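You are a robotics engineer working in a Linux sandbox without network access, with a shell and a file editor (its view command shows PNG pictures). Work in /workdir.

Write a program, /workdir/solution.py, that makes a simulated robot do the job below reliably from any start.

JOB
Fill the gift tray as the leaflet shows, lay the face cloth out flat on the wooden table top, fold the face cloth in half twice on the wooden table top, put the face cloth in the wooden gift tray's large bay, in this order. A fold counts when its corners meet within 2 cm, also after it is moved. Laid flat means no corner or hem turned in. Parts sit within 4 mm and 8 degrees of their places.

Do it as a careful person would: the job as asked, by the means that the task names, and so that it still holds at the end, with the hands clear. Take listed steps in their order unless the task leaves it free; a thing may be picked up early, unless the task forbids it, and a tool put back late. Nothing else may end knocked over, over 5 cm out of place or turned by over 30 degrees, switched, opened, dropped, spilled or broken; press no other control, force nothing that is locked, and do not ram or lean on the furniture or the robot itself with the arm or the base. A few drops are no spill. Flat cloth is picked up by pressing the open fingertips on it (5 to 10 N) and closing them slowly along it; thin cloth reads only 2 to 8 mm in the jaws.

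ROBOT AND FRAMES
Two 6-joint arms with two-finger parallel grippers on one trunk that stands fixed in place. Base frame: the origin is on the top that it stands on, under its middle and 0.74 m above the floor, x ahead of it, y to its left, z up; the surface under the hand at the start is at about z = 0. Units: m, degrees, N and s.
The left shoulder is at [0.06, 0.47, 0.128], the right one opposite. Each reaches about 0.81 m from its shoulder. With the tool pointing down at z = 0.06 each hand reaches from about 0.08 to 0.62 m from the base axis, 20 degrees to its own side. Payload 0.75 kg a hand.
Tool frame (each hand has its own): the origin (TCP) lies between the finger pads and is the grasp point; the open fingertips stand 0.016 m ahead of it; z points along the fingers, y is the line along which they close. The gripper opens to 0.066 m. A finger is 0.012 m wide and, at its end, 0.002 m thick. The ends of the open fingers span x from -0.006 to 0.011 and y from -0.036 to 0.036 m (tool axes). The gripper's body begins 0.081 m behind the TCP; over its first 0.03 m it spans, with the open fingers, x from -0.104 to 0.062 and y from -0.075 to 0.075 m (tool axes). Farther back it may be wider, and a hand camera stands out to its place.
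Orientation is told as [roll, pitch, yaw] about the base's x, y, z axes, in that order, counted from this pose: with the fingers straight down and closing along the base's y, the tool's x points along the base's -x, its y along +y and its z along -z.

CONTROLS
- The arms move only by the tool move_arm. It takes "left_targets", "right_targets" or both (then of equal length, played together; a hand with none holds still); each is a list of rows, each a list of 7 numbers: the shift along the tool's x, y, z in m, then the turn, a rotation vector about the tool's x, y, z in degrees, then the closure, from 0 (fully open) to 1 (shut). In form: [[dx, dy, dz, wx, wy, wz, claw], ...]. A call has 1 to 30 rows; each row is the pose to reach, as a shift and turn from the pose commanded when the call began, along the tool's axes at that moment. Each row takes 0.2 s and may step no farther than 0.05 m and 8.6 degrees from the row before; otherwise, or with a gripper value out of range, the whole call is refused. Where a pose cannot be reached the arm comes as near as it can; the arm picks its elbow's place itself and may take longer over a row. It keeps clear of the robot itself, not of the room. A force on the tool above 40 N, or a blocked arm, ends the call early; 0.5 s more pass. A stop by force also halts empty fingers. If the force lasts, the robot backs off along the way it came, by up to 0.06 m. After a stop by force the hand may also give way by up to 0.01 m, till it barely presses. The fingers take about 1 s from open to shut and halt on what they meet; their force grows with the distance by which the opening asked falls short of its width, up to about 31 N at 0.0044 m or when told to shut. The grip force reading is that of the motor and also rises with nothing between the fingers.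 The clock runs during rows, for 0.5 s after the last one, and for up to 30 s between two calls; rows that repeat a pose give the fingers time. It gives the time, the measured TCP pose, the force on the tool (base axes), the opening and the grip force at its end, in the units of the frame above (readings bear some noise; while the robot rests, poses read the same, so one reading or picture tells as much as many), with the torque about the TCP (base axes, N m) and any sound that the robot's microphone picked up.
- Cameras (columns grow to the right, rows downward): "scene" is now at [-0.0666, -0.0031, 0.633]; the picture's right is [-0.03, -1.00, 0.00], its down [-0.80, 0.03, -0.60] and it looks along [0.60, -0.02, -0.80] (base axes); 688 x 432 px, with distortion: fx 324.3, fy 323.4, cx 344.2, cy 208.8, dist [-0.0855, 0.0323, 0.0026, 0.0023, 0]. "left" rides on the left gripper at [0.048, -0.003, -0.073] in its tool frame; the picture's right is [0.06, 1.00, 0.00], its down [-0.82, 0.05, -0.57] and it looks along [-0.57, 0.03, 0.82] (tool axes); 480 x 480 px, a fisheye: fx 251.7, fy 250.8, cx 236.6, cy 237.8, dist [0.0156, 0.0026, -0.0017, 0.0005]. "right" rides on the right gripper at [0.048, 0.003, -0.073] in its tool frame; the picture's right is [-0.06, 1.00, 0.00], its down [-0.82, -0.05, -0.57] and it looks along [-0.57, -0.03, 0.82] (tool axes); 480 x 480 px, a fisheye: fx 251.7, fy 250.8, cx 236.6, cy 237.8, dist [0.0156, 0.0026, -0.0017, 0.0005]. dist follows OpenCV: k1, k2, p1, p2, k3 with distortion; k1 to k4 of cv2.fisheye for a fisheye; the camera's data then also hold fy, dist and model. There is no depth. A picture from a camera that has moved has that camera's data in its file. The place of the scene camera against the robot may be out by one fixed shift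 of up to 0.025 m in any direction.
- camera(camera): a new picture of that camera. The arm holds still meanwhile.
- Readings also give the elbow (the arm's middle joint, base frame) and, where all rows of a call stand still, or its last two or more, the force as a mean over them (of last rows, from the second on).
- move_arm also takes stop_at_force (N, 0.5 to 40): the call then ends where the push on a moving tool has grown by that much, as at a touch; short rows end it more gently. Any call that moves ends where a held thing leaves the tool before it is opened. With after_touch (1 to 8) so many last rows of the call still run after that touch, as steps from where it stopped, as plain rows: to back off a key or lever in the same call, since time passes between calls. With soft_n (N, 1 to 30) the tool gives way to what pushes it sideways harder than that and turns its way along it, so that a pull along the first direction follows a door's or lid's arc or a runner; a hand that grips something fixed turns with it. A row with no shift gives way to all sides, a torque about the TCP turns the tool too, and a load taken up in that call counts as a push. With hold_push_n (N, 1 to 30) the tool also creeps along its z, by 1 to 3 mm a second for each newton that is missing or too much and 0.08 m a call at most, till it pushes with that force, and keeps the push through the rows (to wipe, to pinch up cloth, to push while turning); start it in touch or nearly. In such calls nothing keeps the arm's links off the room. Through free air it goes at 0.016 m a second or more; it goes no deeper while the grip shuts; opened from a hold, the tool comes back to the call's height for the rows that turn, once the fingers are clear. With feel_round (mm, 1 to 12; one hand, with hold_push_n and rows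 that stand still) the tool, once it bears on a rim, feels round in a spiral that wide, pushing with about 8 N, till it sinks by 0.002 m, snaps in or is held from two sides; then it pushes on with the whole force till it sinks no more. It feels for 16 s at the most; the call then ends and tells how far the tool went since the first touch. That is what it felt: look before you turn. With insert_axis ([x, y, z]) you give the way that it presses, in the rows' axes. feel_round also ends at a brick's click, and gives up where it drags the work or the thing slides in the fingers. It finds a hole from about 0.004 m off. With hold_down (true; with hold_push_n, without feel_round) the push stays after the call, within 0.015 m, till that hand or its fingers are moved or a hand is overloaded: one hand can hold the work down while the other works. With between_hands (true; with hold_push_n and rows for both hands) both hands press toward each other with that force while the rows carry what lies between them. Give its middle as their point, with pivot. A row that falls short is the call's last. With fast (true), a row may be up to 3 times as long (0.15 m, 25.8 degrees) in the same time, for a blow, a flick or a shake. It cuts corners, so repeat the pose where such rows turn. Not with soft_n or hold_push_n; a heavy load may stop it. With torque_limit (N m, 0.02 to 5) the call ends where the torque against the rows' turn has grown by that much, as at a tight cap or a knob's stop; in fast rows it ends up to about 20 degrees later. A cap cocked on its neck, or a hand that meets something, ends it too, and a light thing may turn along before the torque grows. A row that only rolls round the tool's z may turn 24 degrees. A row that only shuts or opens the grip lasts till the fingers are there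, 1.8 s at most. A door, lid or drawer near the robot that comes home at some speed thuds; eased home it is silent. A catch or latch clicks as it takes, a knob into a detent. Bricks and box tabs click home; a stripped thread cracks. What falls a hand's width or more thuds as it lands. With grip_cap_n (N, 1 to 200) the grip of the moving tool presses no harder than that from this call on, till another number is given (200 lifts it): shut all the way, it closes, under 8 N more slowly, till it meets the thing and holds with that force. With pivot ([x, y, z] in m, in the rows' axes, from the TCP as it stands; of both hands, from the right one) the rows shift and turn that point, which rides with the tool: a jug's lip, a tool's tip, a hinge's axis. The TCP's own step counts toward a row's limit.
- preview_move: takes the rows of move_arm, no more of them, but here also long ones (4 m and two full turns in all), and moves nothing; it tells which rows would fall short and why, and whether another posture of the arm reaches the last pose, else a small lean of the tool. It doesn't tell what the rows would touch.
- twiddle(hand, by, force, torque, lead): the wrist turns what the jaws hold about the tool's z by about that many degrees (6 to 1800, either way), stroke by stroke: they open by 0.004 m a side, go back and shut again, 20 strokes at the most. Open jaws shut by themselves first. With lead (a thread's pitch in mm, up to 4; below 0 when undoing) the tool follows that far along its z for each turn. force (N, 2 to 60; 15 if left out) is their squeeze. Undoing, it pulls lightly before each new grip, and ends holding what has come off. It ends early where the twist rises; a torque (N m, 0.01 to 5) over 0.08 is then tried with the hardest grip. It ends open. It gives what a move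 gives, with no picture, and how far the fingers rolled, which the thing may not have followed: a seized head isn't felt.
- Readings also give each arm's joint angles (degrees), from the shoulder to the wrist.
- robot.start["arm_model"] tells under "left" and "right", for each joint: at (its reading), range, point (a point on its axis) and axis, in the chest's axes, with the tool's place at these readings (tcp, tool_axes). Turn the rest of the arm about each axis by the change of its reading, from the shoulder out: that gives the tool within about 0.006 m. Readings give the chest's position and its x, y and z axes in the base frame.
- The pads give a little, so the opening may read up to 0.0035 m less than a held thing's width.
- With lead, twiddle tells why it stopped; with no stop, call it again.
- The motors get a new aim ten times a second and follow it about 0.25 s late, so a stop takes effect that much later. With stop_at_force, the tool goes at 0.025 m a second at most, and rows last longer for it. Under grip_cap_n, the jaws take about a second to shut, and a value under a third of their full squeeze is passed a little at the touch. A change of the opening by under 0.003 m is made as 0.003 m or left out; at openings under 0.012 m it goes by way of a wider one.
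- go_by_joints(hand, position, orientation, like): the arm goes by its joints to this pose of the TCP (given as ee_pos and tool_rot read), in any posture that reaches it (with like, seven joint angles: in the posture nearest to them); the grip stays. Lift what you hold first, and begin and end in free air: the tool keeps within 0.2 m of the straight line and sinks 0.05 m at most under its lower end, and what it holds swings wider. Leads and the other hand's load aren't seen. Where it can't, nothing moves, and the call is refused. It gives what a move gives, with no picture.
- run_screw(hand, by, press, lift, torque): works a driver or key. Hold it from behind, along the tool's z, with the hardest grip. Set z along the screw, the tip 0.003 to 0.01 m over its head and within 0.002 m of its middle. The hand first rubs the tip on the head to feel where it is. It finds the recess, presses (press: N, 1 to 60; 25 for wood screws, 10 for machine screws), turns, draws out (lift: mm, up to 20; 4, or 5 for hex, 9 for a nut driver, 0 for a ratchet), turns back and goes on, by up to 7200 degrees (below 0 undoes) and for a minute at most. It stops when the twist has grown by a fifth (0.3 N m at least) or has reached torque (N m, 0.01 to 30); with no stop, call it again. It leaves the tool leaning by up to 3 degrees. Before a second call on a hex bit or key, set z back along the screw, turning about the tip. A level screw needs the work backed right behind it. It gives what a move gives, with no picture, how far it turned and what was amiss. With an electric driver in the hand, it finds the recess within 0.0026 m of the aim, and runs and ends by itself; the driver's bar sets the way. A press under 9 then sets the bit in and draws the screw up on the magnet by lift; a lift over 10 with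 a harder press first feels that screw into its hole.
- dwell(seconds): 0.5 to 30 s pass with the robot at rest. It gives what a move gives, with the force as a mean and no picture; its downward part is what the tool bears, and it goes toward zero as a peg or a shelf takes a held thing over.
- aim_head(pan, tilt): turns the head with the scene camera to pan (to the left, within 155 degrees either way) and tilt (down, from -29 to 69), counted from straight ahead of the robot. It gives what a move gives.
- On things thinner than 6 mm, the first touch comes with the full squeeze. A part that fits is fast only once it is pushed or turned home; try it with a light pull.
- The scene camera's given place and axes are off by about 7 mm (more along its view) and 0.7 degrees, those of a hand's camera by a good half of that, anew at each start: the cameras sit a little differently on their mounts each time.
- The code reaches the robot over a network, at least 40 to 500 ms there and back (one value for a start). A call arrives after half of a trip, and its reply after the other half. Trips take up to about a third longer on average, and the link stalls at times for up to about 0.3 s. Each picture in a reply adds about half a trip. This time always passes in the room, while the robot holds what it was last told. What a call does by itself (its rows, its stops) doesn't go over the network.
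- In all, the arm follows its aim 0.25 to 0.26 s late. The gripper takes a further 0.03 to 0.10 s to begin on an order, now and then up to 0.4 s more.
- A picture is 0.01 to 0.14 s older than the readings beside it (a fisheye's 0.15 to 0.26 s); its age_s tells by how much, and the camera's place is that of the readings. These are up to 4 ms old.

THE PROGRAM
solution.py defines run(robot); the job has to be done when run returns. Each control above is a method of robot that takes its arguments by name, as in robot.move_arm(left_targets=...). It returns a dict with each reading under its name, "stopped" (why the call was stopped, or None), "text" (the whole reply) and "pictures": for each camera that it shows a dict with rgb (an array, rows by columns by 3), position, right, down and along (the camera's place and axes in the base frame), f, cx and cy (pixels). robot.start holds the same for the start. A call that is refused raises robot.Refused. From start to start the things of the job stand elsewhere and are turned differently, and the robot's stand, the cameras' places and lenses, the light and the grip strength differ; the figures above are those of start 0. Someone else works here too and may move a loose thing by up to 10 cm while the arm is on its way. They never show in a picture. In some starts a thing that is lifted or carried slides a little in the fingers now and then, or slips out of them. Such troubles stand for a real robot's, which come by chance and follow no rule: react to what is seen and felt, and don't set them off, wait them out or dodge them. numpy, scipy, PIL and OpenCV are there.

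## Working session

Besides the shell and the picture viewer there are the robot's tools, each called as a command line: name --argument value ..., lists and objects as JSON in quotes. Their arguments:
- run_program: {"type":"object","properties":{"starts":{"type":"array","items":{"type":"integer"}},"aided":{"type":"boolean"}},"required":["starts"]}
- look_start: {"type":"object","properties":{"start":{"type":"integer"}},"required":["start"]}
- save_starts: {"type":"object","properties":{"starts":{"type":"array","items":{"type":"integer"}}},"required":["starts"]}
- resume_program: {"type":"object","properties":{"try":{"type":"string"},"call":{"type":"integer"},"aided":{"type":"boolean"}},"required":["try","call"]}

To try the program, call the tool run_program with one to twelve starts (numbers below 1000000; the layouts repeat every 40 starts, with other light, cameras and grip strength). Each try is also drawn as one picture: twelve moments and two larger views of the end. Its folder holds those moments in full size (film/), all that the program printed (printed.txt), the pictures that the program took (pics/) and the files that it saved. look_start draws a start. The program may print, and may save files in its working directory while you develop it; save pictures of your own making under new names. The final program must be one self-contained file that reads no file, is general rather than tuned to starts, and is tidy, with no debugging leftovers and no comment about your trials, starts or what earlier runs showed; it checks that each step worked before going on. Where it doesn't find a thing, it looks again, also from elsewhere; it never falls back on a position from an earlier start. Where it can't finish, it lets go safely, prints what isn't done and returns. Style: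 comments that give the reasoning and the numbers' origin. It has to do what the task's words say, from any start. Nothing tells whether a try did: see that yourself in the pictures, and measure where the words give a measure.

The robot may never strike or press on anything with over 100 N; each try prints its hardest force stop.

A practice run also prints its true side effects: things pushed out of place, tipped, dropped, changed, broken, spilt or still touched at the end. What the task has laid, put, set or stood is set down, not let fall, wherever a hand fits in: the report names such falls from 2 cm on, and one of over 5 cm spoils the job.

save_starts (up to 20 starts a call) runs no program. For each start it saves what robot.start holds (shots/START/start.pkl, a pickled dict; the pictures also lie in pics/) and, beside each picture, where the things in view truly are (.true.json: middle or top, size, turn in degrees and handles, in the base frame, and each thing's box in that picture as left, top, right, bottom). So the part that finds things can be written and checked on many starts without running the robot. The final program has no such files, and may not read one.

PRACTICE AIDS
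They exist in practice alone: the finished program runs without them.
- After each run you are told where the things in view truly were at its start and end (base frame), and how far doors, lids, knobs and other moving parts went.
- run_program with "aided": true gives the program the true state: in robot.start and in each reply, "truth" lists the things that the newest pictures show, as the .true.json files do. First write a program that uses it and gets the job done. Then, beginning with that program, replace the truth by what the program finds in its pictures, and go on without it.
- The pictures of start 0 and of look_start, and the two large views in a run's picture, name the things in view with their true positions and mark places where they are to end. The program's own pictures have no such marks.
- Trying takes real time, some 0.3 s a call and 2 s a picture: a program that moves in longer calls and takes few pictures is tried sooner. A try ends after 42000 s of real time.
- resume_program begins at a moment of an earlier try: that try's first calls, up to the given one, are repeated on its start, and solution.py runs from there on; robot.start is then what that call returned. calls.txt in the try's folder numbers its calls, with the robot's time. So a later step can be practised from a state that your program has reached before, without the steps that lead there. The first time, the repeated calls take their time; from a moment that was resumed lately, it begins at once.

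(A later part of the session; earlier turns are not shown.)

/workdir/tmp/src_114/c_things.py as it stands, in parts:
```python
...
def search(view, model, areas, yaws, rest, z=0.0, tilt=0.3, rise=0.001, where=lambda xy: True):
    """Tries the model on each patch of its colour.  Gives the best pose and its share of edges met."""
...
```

resume_program --try "117_start176" --call 223 --aided true

```text
start 176: the program ran to its end; ended at 291 s after 3 calls; force stops 0; side effects: face cloth is still touched; picture: runs/120_start176/film.png
truly, at the start (base frame, m): wooden gift tray middle [0.316, 0.44, 0.018], turned -90.0 degrees; slatted soap dish middle [0.486, 0.535, 0.024], turned -90.0 degrees; blossom bath soap middle [0.486, 0.445, 0.021], turned -90.0 degrees; hand balm tin middle [0.48, 0.326, 0.025], turned -63.0 degrees; face cloth middle [0.385, -0.354, 0.007], its own corners [[0.389, -0.405, 0.008], [0.574, -0.442, 0.024], [0.296, -0.355, 0.008], [0.222, -0.236, 0.003]], 62% lying open; wooden table top top [0.346, 0.12, 0.0], turned -90.0 degrees; wooden gift tray's large bay top [0.316, 0.487, 0.006], turned -90.0 degrees; gift board middle [0.486, 0.45, 0.004], turned -90.0 degrees; bath gift leaflet middle [0.636, 0.55, 0.133], turned -90.0 degrees
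truly, at the end (base frame, m): wooden gift tray middle [0.315, 0.441, 0.018], turned -90.0 degrees; slatted soap dish middle [0.349, 0.341, 0.022], turned -90.0 degrees; blossom bath soap middle [0.348, 0.341, 0.045], turned -90.0 degrees; hand balm tin middle [0.257, 0.341, 0.023], turned -50.0 degrees; face cloth middle [0.311, 0.386, 0.068], its own corners [[0.23, 0.355, 0.065], [0.227, 0.349, 0.056], [0.227, 0.339, 0.053], [0.239, 0.323, 0.042]], 22% lying open; wooden table top top [0.346, 0.12, 0.0], turned -90.0 degrees; wooden gift tray's large bay top [0.315, 0.488, 0.006], turned -90.0 degrees; gift board middle [0.486, 0.45, 0.004], turned -90.0 degrees; microwave door middle [0.346, -0.804, 0.311], turned to 0.0 degrees (shut 0.0, open 100.0); bath gift leaflet middle [0.636, 0.55, 0.133], turned -90.0 degrees; top left sink unit drawer middle [0.375, -0.891, 0.047], slid to 0.0 (shut 0.0, open 0.475)
truly, parts that move: microwave door turns from 0 (shut) to 100 (open) degrees: 0 at the start, 0 to 0 on the way, 0 at the end; top left sink unit drawer slides from 0 (shut) to 475 (open) mm: 0 at the start, 0 to 0 on the way, 0 at the end
{'left_ee_pos': [0.3046, 0.4226, 0.094], 'left_tool_rot': [-15.7, -1.6, 11.8], 'left_grip_width': 0.0112, 'left_finger_force': 11.1}
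[[-9.0, 32.0, 23.0], [-12.0, 26.0, 14.0], [-12.0, 16.0, 11.0], [0.0, 0.0, 0.0]] [0.239 0.323 0.042]
{'name': 'face cloth', 'centre': [0.311, 0.386, 0.068], 'corners': [[0.255, 0.448, 0.086], [0.239, 0.323, 0.042], [0.369, 0.31, 0.078], [0.374, 0.452, 0.075]], 'top_z': 0.124, 'own_corners': [[0.23, 0.355, 0.065], [0.227, 0.349, 0.056], [0.227, 0.339, 0.053], [0.239, 0.323, 0.042]], 'lies_open': 0.22}
```

```bash
cd /workdir; ls runs/119_start176/pics runs/120_start176/pics; python3 - <<'E'
import cv2,numpy as np,glob
rows=[]
for r in ('119','120'):
    d='runs/%s_start176/pics/'%r
    l=cv2.imread(sorted(glob.glob(d+'*_left.png'))[-1]); s=cv2.imread(sorted(glob.glob(d+'*_scene.png'))[-1])
    s=cv2.resize(s[120:330,100:440],None,fx=480/210,fy=480/210,interpolation=cv2.INTER_CUBIC)
    rows.append(np.hstack([l,s[:480]]))
cv2.imwrite('tmp/m.png',np.vstack(rows))
E
```

```text
runs/119_start176/pics:
259_scene.json
259_scene.png
260_scene.json
260_scene.png
262_left.json
262_left.png

runs/120_start176/pics:
262_scene.json
262_scene.png
264_left.json
264_left.png
```

View /workdir/tmp/m.png

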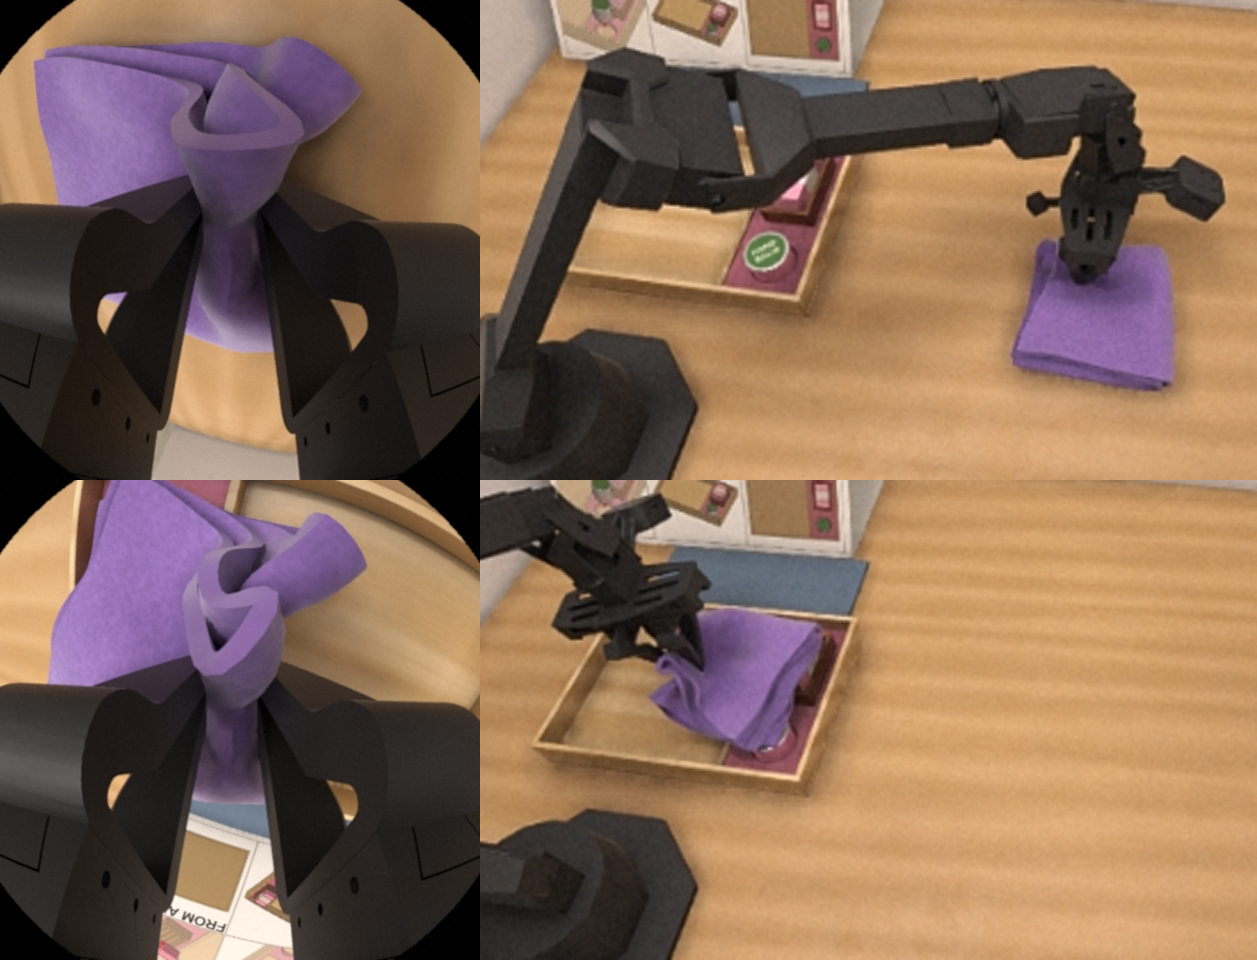

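```bash
cd /workdir; cat > tmp/w8.py <<'E'
import sys,glob,re,pickle,numpy as np,ast
def recs(p):
    f=open(p,'rb'); out=[]
    while True:
        try: n,k,r=pickle.load(f); r.pop('pictures',None); out.append((n,k,r))
        except EOFError: return out
def rel(l):
    m=re.search(r'REL (\w+) (\[\[.*?\]\]) \[(.*?)\]',l); c3=np.array([float(x) for x in m[3].split()]); return np.vstack([np.array(ast.literal_eval(m[2]))+c3,c3])
for run in sys.argv[1:]:
  for d in sorted(glob.glob('/workdir/runs/%s*/log.txt'%run)):
    L=open(d).read().split('\n'); b=[i for i,l in enumerate(L) if '  bay [' in l]
    if not b: continue
    p=[l for l in L[:b[-1]] if 'pinched left' in l][-1]; n=int(p.split()[0])
    try: R=recs(d.replace('log.txt','rec.pkl'))
    except Exception as e: print(d,e); continue
    g=lambda t:[l for l in L if 'REL '+t in l]
    B,C=rel(g('step2')[-1]),rel(g('stowed')[-1]); N=np.array([[0,1],[-1,0]])
    sh=np.ravel([N@(C[k]-C[3])[:2]-(B[k]-B[3])[:2] for k in range(3)])
    print(d.split('/')[-2],' '.join('%s %.1f/%.0f'%(m[:2],1000*r['left_grip_width'],r['left_finger_force']) for m,k,r in R[n:n+5] if 'left_grip_width' in r),sh.round().astype(int).tolist())
E
python3 tmp/w8.py 106 107 110 111 114
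```

```text
106_start101 mo 19.9/11 go 13.4/9 mo 11.5/13 mo 11.8/13 [4, 5, 10, 7, 14, 8]
106_start107 mo 19.2/11 go 13.2/12 mo 12.4/13 mo 12.7/13 [5, -1, 1, 0, 6, 5]
106_start120 mo 20.6/10 go 13.6/8 mo 12.0/12 mo 12.0/13 [-3, 0, 7, 2, 6, 7]
106_start122 mo 19.4/10 go 13.1/10 mo 12.0/12 mo 12.2/12 [1, 5, 6, 3, 9, 4]
106_start124 mo 18.4/9 go 13.4/9 mo 11.8/12 mo 12.2/13 [5, 3, 8, 3, 8, 4]
106_start127 mo 19.9/9 go 13.4/9 mo 12.2/13 mo 12.4/13 [3, 3, 8, 4, 10, 3]
106_start128 mo 18.8/10 go 13.2/11 mo 11.6/13 mo 12.0/14 [13, 6, 9, 5, 9, 6]
106_start131 mo 17.9/11 go 12.2/13 mo 11.8/12 mo 12.2/13 [0, -2, 3, -1, 7, 3]
106_start135 mo 20.4/11 go 13.8/12 mo 12.8/12 mo 12.9/13 [2, 4, 7, 3, 11, 3]
106_start153 mo 19.0/10 go 13.3/13 mo 12.2/12 mo 12.2/12 [3, 3, 6, 5, 6, 5]
106_start155 mo 19.7/10 go 14.3/9 mo 12.6/12 mo 66.0/0 [2, 4, 6, 2, 7, 4]
106_start157 mo 17.6/11 go 13.0/12 mo 12.2/11 mo 12.2/12 [-4, 0, 1, -2, 6, 2]
107_start120 mo 18.6/9 go 13.0/11 mo 11.8/12 mo 12.0/13 [-1, 2, 3, 1, 7, 3]
107_start128 mo 19.8/12 go 15.0/10 mo 13.6/13 mo 13.6/12 [0, 5, 4, 4, 7, 8]
107_start153 mo 21.4/12 go 14.6/8 mo 11.9/12 mo 12.2/13 [3, 6, 7, 6, 6, 7]
107_start29 mo 19.6/11 go 12.3/12 mo 11.9/12 mo 11.9/13 [2, 4, 7, 3, 10, 4]
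107_start43 mo 18.5/11 go 13.7/9 mo 12.2/12 mo 12.6/12 [2, 1, 10, 3, 10, 5]
107_start44 mo 17.7/12 go 12.2/12 mo 11.7/12 mo 11.7/13 [2, 2, 5, 1, 10, 3]
107_start45 mo 20.6/12 go 12.5/13 mo 12.0/12 mo 12.2/12 [3, 5, 6, 2, 8, 4]
107_start46 mo 18.9/10 go 12.6/11 mo 11.5/13 mo 11.9/14 [0, 2, 8, 1, 10, 4]
107_start49 mo 21.1/11 go 13.7/9 mo 12.1/12 mo 12.1/14 [3, 2, 5, 0, 7, 4]
107_start68 mo 19.3/11 go 13.2/10 mo 11.8/12 mo 12.3/14 [7, 8, 10, 6, 11, 6]
107_start74 mo 20.1/12 go 13.5/12 mo 11.9/13 mo 12.2/14 [16, 6, 11, 8, 11, 8]
107_start75 mo 19.7/11 go 12.6/13 mo 12.1/12 mo 65.8/0 [2, 8, 11, 7, 11, 7]
110_start42 mo 20.0/8 go 13.9/9 mo 12.5/12 mo 12.8/12 [-1, -8, 0, -4, 5, 0]
110_start48 mo 18.9/10 go 13.4/8 mo 11.8/12 mo 12.2/12 [-6, -10, -2, -6, 6, 1]
110_start54 mo 20.5/10 go 14.3/7 mo 12.0/12 mo 12.2/13 [4, -1, 5, 0, 5, 2]
110_start57 mo 18.2/11 go 12.5/13 mo 12.0/12 mo 12.0/13 [2, -1, 6, 4, 7, 5]
110_start58 mo 19.8/10 go 13.6/8 mo 11.8/13 mo 12.0/12 [-1, 0, 3, 0, 5, 2]
110_start61 mo 19.8/10 go 14.7/12 mo 12.5/12 mo 12.5/13 [9, 2, 12, 1, 10, 3]
110_start63 mo 18.5/9 go 14.0/10 mo 12.0/12 mo 12.3/14 [-2, -5, 5, -5, 5, 1]
110_start64 mo 13.7/14 go 11.5/16 mo 11.5/14 mo 11.5/15 [3, 3, 10, 6, 10, 6]
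110_start66 mo 17.8/12 go 12.5/13 mo 12.0/12 mo 12.0/12 [-1, -2, 5, 0, 7, 2]
110_start67 mo 16.5/9 go 13.2/12 mo 12.5/12 mo 12.5/12 [-3, -2, 1, -1, 3, -1]
110_start70 mo 16.4/15 go 12.5/15 mo 11.4/15 mo 11.7/15 [1, 2, 4, 2, 8, 4]
111_start115 mo 21.1/11 go 16.8/10 mo 12.5/12 mo 65.9/0 [5, 6, 8, 6, 10, 5]
111_start155 mo 21.1/10 go 13.9/9 mo 12.9/11 mo 65.6/0 [9, 1, 5, 0, 7, 3]
111_start42 mo 19.4/11 go 14.5/8 mo 11.9/13 mo 12.2/13 [1, 1, 6, 0, 8, 5]
111_start48 mo 15.0/15 go 11.8/16 mo 11.5/16 mo 11.5/16 [3, 0, 7, 1, 6, 1]
111_start75 mo 17.3/11 go 12.8/13 mo 12.1/13 mo 65.5/0 [-1, -2, 5, 1, 6, 4]
114_start161 mo 19.4/12 go 12.6/13 mo 12.1/12 mo 12.2/13 [0, -2, 2, -2, 4, 1]
114_start162 mo 22.1/10 go 14.6/7 mo 12.0/13 mo 12.2/12 [-10, 1, 3, -2, 6, 3]
114_start163 mo 17.9/11 go 13.1/12 mo 12.6/12 mo 12.9/12 [2, -1, 2, -2, 5, 5]
114_start166 mo 19.8/11 go 14.7/8 mo 13.2/12 mo 13.2/12 [-3, 1, 0, 4, 5, 7]
114_start167 mo 18.0/10 go 13.2/12 mo 12.0/12 mo 12.5/13 [4, 2, 7, -2, 6, 5]
114_start169 mo 22.0/10 go 14.8/6 mo 12.2/12 mo 12.2/12 [1, 2, 5, 2, 9, 6]
114_start171 mo 19.0/11 go 14.1/8 mo 12.2/11 mo 12.5/12 [0, -5, 3, -6, 7, 2]
114_start35 mo 21.0/9 go 14.7/7 mo 12.3/12 mo 65.7/0 [2, -2, 1, 1, 3, 3]
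```

```bash
cd /workdir; python3 build.py dev; cat src/d_arm.py
```

```text
from c_things import *
# ----------------------------------------------------------------------------
# The arms.  All planning is done in true poses; an Arm turns them into commands,
# allowing for its joints' zero errors, their sag and their friction.
# ----------------------------------------------------------------------------
UPPER_ARM, FOREARM, HAND = vec(0.06, 0, 0.30), 0.30, 0.20       # links, from robot.start["arm_model"]
# The joints' ranges, narrowed so that neither the elbow (straight at 11) nor the wrist (at 0) gets stretched,
# and the forearm doesn't fold onto the shoulder (at about 160).
JOINT_LOW, JOINT_HIGH = vec(-170, -100, 24, -170, 15, -170), vec(170, 68, 155, 170, 122, 170)
WRIST_TO_TOOL = vec([0, 0, 1], [0, 1, 0], [-1, 0, 0])
FRICTION = vec(0.15, 0.5, 0.35, 0.25, 0.25, 0.2)    # degrees that each joint trails its aim, rather less than more
FULL_OPENING = 0.066
FINGERTIP = vec(0.003, 0, 0.016)                    # middle of the fingers' ends, tool frame
TOUCH, SLIP = 'touch', 'slip'       # the stops of a move that are to be expected


class Trouble(Exception):
    """A step can't go on as planned."""


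def claw_for(opening):
    return float(np.clip(1 - opening / FULL_OPENING, 0, 1))


def tips_at(xy, z, R):
    """The tool's pose that puts the middle of the fingertips there."""
    return pose(at(xy, z), R) @ pose(-FINGERTIP)


def tips_of(T):
    return apply(T, FINGERTIP)


def forward(shoulder, q):
    R = turn([0, 0, q[0]]) @ turn([0, q[1], 0])
    p = shoulder + R @ UPPER_ARM
    R = R @ turn([0, q[2] - 90, 0])
    p = p + FOREARM * R[:, 0]
    R = R @ Rotation.from_euler('XYX', q[3:], degrees=True).as_matrix()
    return pose(p + HAND * R[:, 0], R @ WRIST_TO_TOOL)


def inverse(shoulder, T):
    """Joint angles (elbow up) for a tool pose; beyond reach the arm comes out stretched."""
    w = T[:3, 3] - HAND * T[:3, 2] - shoulder
    upper, d = np.linalg.norm(UPPER_ARM), np.linalg.norm(w)
    rise = np.degrees(np.arcsin(w[2] / d))
    a, b = (np.degrees(np.arccos(np.clip((u * u + d * d - v * v) / (2 * u * d), -1, 1)))
            for u, v in ((upper, FOREARM), (FOREARM, upper)))
    q0, q1 = heading(w), heading(UPPER_ARM[::2]) - rise - a
    q2 = 90 - q1 + b - rise
    M = (turn([0, 0, q0]) @ turn([0, q1 + q2 - 90, 0])).T @ T[:3, :3] @ WRIST_TO_TOOL.T
    wrist = np.arctan2(M[1, 0], -M[2, 0]), np.arccos(np.clip(M[0, 0], -1, 1)), np.arctan2(M[0, 1], M[0, 2])
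    return np.r_[q0, q1, q2, np.degrees(wrist)]


class Arm:
    def __init__(self, side, start):
        self.side = side
        self.shoulder = vec(0.06, 0.47 if side == 'left' else -0.47, 0.128)
        self.zero_errors, self.shift = np.zeros(6), np.zeros(3)     # found by calibrate()
        self.sag = np.zeros(6)                                      # learnt from every free move
        self.update(start)
        self.command, self.claw = self.read, claw_for(self.width)
        self.aim, self.unsure = self.pose, False        # a stop leaves the command known only roughly
        self.told_mount = np.linalg.inv(self.read) @ View(start['pictures'][side]).told
        self.mount = self.told_mount

    def update(self, reply):
        self.read = pose(reply[self.side + '_ee_pos'], tool_axes(reply[self.side + '_tool_rot']))
        self.width, self.angles = reply[self.side + '_grip_width'], reply[self.side + '_joint angles']

    def true(self, read):
        return pose(self.shift) @ forward(self.shoulder, inverse(self.shoulder, read) + self.zero_errors)

    @property
    def pose(self):
        return self.true(self.read)

    def joints(self, T):
        """What the joints read when the tool is truly at T."""
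        return inverse(self.shoulder, pose(-self.shift) @ T) - self.zero_errors

    def reaches(self, T):
        q = self.joints(T)
        return bool(np.all((q > JOINT_LOW) & (q < JOINT_HIGH)))

    def eased(self, T):
        """T, or if that is just too far or too near, T leant about the fingertips to bring the wrist into reach."""
        tips = tips_of(T)
        axis = at(toward(heading(tips - self.shoulder) - 90), 0)
        leant = (tips_at(tips, tips[2], turn(lean * axis) @ T[:3, :3]) for lean in (4, 8, 12, -4, -8))
        return T if self.reaches(T) else next(filter(self.reaches, leant), T)

    def way(self, T0, T):
        """The shift and turn from T0 to T; the long way round if the wrist's stop bars the short one."""
        d = offset(T, T0)
        if abs((self.joints(T) - self.joints(T0))[5] - d[3:] @ T0[:3, 2]) > 180:
            d[3:] -= 360 * unit(d[3:])
        return d

    def commands(self, poses):
        """Commands that lead each joint by its friction, in the direction that it has to go."""
        q = inverse(self.shoulder, self.read)
        lead = np.clip(inverse(self.shoulder, self.command) - q - self.sag, -FRICTION, FRICTION)
        out = []
        for T in poses:
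            if not self.reaches(T) and self.reaches(self.aim):      # it may start out at full stretch
                raise Trouble('the %s hand cannot reach %s' % (self.side, T[:3, 3].round(2)))
            q, before = self.joints(T), q
            lead = np.clip(lead + 4 * (q - before), -FRICTION, FRICTION)
            out.append(forward(self.shoulder, q + self.sag + lead))
        return out

    def paced_commands(self, poses):
        """Commands cut to what a row may step: after a stop the first one also takes up the sag."""
        def follow(before, command):
            d = offset(command, before)
            return nudged(before, d / max(1, np.linalg.norm(d[:3]) / 0.049, np.linalg.norm(d[3:]) / 8.5))

        return list(itertools.accumulate(self.commands(poses), follow, initial=self.command))[1:]

    def learn_sag(self):
        """What a joint at rest in free air trails by beyond its friction is sag."""
        trail = inverse(self.shoulder, self.command) - inverse(self.shoulder, self.read)
        self.sag = np.clip(np.clip(self.sag, trail - FRICTION, trail + FRICTION), -3, 3)

    def fingers(self, tool):
        """The fingers as part of a scene: first their tips, then the rest."""
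        return [(finger_model(self.width, *span), tool) for span in ((-0.025, 0.016), (-0.06, -0.025))]


class Body:
    """The robot: both arms, their moves and the cameras."""

    def __init__(self, robot):
        self.robot = robot
        self.left, self.right = self.arms = Arm('left', robot.start), Arm('right', robot.start)
        self.scene_pose = None
        self.at_rest = True
        self.setbacks = Trouble, robot.Refused, ValueError, cv2.error       # the last two: a picture allows no fit

    def call(self, control, **arguments):
        """Runs a control and takes in its readings.  Gives TOUCH or SLIP if it was stopped by one."""
        reply = getattr(self.robot, control)(**arguments)
        self.at_rest = control == 'dwell'
        why = reply.get('stopped') or 'out of reach' * ('out of reach' in reply['text'])
        for arm in self.arms:
            arm.update(reply)
        if not why or 'as was asked' in why:
            return TOUCH if why else None
        log('  STOP', why[:120])  #dbg
        for arm in self.arms:       # any other stop ends the commands where the tools are
            arm.command, arm.aim = arm.read, arm.pose
        if 'left the' not in why:
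            raise Trouble('an arm is held up')
        return SLIP

    def move(self, goals, step=0.04, rows=1, touching=False, **options):
        """Runs the arms through their waypoints together.  Gives why the move was stopped, or None.

        goals: {arm: [(pose or None, opening or None), ...]}, None keeping what is.
        """
        paths = {arm: [(arm.aim, arm.claw)] for arm in goals}
        for waypoints in zip(*goals.values()):
            legs = []
            for (arm, path), (T, opening) in zip(paths.items(), waypoints):
                T0, claw0 = path[-1]
                legs.append((path, T0, claw0, np.zeros(6) if T is None else arm.way(T0, arm.eased(T)),
                             0 if opening is None else claw_for(opening) - claw0))
            # Rows may be 0.05 m and 8.6 degrees; the margin is for the friction lead.
            n = int(np.ceil(max([rows] + [max(np.linalg.norm(d[:3]) / step, np.linalg.norm(d[3:]) / 6.5) - 1e-6
                                          for _, _, _, d, _ in legs])))
            for path, T0, claw0, d, closing in legs:
                path += [(nudged(T0, d * k / n), claw0 + closing * k / n) for k in range(1, n + 1)]
        plans = {arm: list(zip(arm.paced_commands([T for T, _ in path]), path)) for arm, (_, *path) in paths.items()}
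        for first in range(0, len(next(iter(plans.values()))), 30):
            stopped = self.play({arm: plan[first:first + 30] for arm, plan in plans.items()}, options)
            if stopped:
                return stopped
        if not touching:
            for arm in goals:
                if not (arm.unsure and self.rejoin(arm, arm.aim)):
                    arm.learn_sag()
        return None

    def play(self, plans, options):
        """One call of move_arm.  Rows count from the commanded pose, so that is kept track of."""
        targets = {}
        for arm, plan in plans.items():
            steps = [(np.linalg.inv(arm.command) @ command, claw) for command, (_, claw) in plan]
            targets[arm.side + '_targets'] = [
                np.r_[D[:3, 3], rotvec_of(D[:3, :3]), np.clip(claw, 0, 1)].tolist() for D, claw in steps]
            arm.claw = steps[-1][1]
        stopped = self.call('move_arm', **targets, **options)
        for arm, plan in plans.items():
            arm.unsure |= bool(stopped)
            if not stopped:
                arm.command, (arm.aim, _) = plan[-1]
            elif stopped == TOUCH:      # that leaves the command on its way, as far as the tool has got
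                command, aim = min([(arm.command, arm.aim)] + [(command, aim) for command, (aim, _) in plan],
                                   key=lambda pair: np.linalg.norm(offset(pair[1], arm.pose)[:3]))
                arm.command, arm.aim = command, aim
            log('   %s %s aim %s err %s w %.4f %s' % (arm.side[0], len(plan), mm(arm.aim[:3, 3]), mmdeg(offset(arm.pose, plan[-1][1][0])), arm.width, (stopped or '')[:150]))  #dbg
        return stopped

    def go(self, arm, *poses, opening=None, **options):
        return self.move({arm: [(T, opening) for T in poses]}, **options)

    def settle(self, arms, within=0.001, tries=8):
        """Repeats the aims till friction has let the tools get there."""
        for _ in range(tries):
            gaps = {arm: offset(arm.pose, arm.aim) for arm in arms}
            off = [arm for arm, d in gaps.items() if np.linalg.norm(d[:3]) > within or np.linalg.norm(d[3:]) > 0.8]
            if any(np.linalg.norm(gaps[arm][:3]) > 0.02 for arm in off):
                raise Trouble('an arm is held up')      # pushing on would only press harder
            if not off or self.move({arm: [(None, None)] for arm in off}):
                return

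    def grip(self, arms, opening, rows=1, **options):
        """Moves the fingers alone, so that a tool in touch keeps its push."""
        targets = {}
        for arm in arms:
            claws = np.linspace(arm.claw, arm.claw if opening is None else claw_for(opening), rows + 1)[1:]
            arm.claw = claws[-1]
            targets[arm.side + '_targets'] = [[0] * 6 + [float(claw)] for claw in claws]
        return self.call('move_arm', **targets, **options)

    def rejoin(self, arm, T):
        """A short free move by joints.  Unlike rows it names its end outright, so it settles the
        commanded pose, which stops and pressing leave uncertain by a centimetre.  False if refused."""
        T = arm.eased(T)
        [command] = arm.commands([T])
        angles = Rotation.from_matrix(command[:3, :3] @ FINGERS_DOWN).as_euler('xyz', degrees=True)
        try:
            stopped = self.call('go_by_joints', hand=arm.side, position=command[:3, 3].tolist(),
                                orientation=angles.tolist(), like=arm.angles)
        except self.robot.Refused:      # as when the hands are close together
            return False
        if not stopped:
            arm.command, arm.aim, arm.unsure = command, T, False
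        log('   %s rejoin aim %s err %s w %.4f %s' % (arm.side[0], mm(T[:3, 3]), mmdeg(offset(arm.pose, T)), arm.width, (stopped or '')[:150]))  #dbg
        return True

    def lift(self, arms, height):
        """Takes the hands up out of a touch, which has shifted their commands by an unknown height."""
        arms = [arm for arm in arms if not self.rejoin(arm, pose(UP * height) @ arm.pose)]
        goals = {arm: [(pose(UP * (height + 0.01)) @ arm.pose, None)] for arm in arms}
        if goals and not self.move(goals, touching=True):
            for arm in arms:
                shift = pose(UP * (arm.pose - arm.aim)[2, 3])
                arm.command, arm.aim = shift @ arm.command, shift @ arm.aim

    def set_free(self):
        """After any trouble: sets down whatever the hands still hold, right below, and takes them clear."""
        self.call('dwell', seconds=0.5)     # jaws that have just lost their load are still closing
        shut = [arm for arm in self.arms if arm.claw > 0.99]
        holding = [arm for arm in shut if arm.width > 0.002]
        with contextlib.suppress(Trouble):      # a hand that can go no lower lets go where it is
            for _ in range(3 if holding else 0):    # the joints' friction can pass for a touch, but not thrice
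                if not self.move({arm: [(pose(UP * min(0, 0.016 - tips_of(arm.pose)[2])) @ arm.pose, None)]
                                  for arm in holding}, 0.005, touching=True, stop_at_force=6):
                    break
        if shut:
            self.grip(shut, min(max(arm.width for arm in shut) + 0.03, FULL_OPENING))
        self.lift([arm for arm in self.arms if tips_of(arm.pose)[2] < 0.07], 0.06)
        self.lift([arm for arm in self.arms if np.linalg.norm(offset(arm.pose, arm.aim)[:3]) > 0.01], 0.01)

    def persist(self, step, tries):
        """Repeats a step till it tells that the work is done.  After trouble it lets go safely and goes on."""
        troubled = False
        for _ in range(tries):
            try:
                if troubled:
                    self.set_free()
                troubled = False
                if step():
                    return True
            except self.setbacks as trouble:
                print('Trying again, since', trouble)
                log('TROUBLE', trouble)  #dbg
                troubled = True
        return False

    def look(self, arm=None):
        """A balanced picture, from a hand or else the head, with its camera's true pose."""
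        if not self.at_rest and arm:        # a hand's picture is up to 0.26 s old
            self.call('dwell', seconds=0.5)
        name = arm.side if arm else 'scene'
        view = View(self.robot.camera(camera=name)['pictures'][name])
        if arm:
            view.read = view.told @ np.linalg.inv(arm.told_mount)
            view.tool = arm.true(view.read)
            view.T, view.fingers = view.tool @ arm.mount, arm.fingers(view.tool)
        elif self.scene_pose is not None:
            view.T = self.scene_pose
        return balance(view)
```

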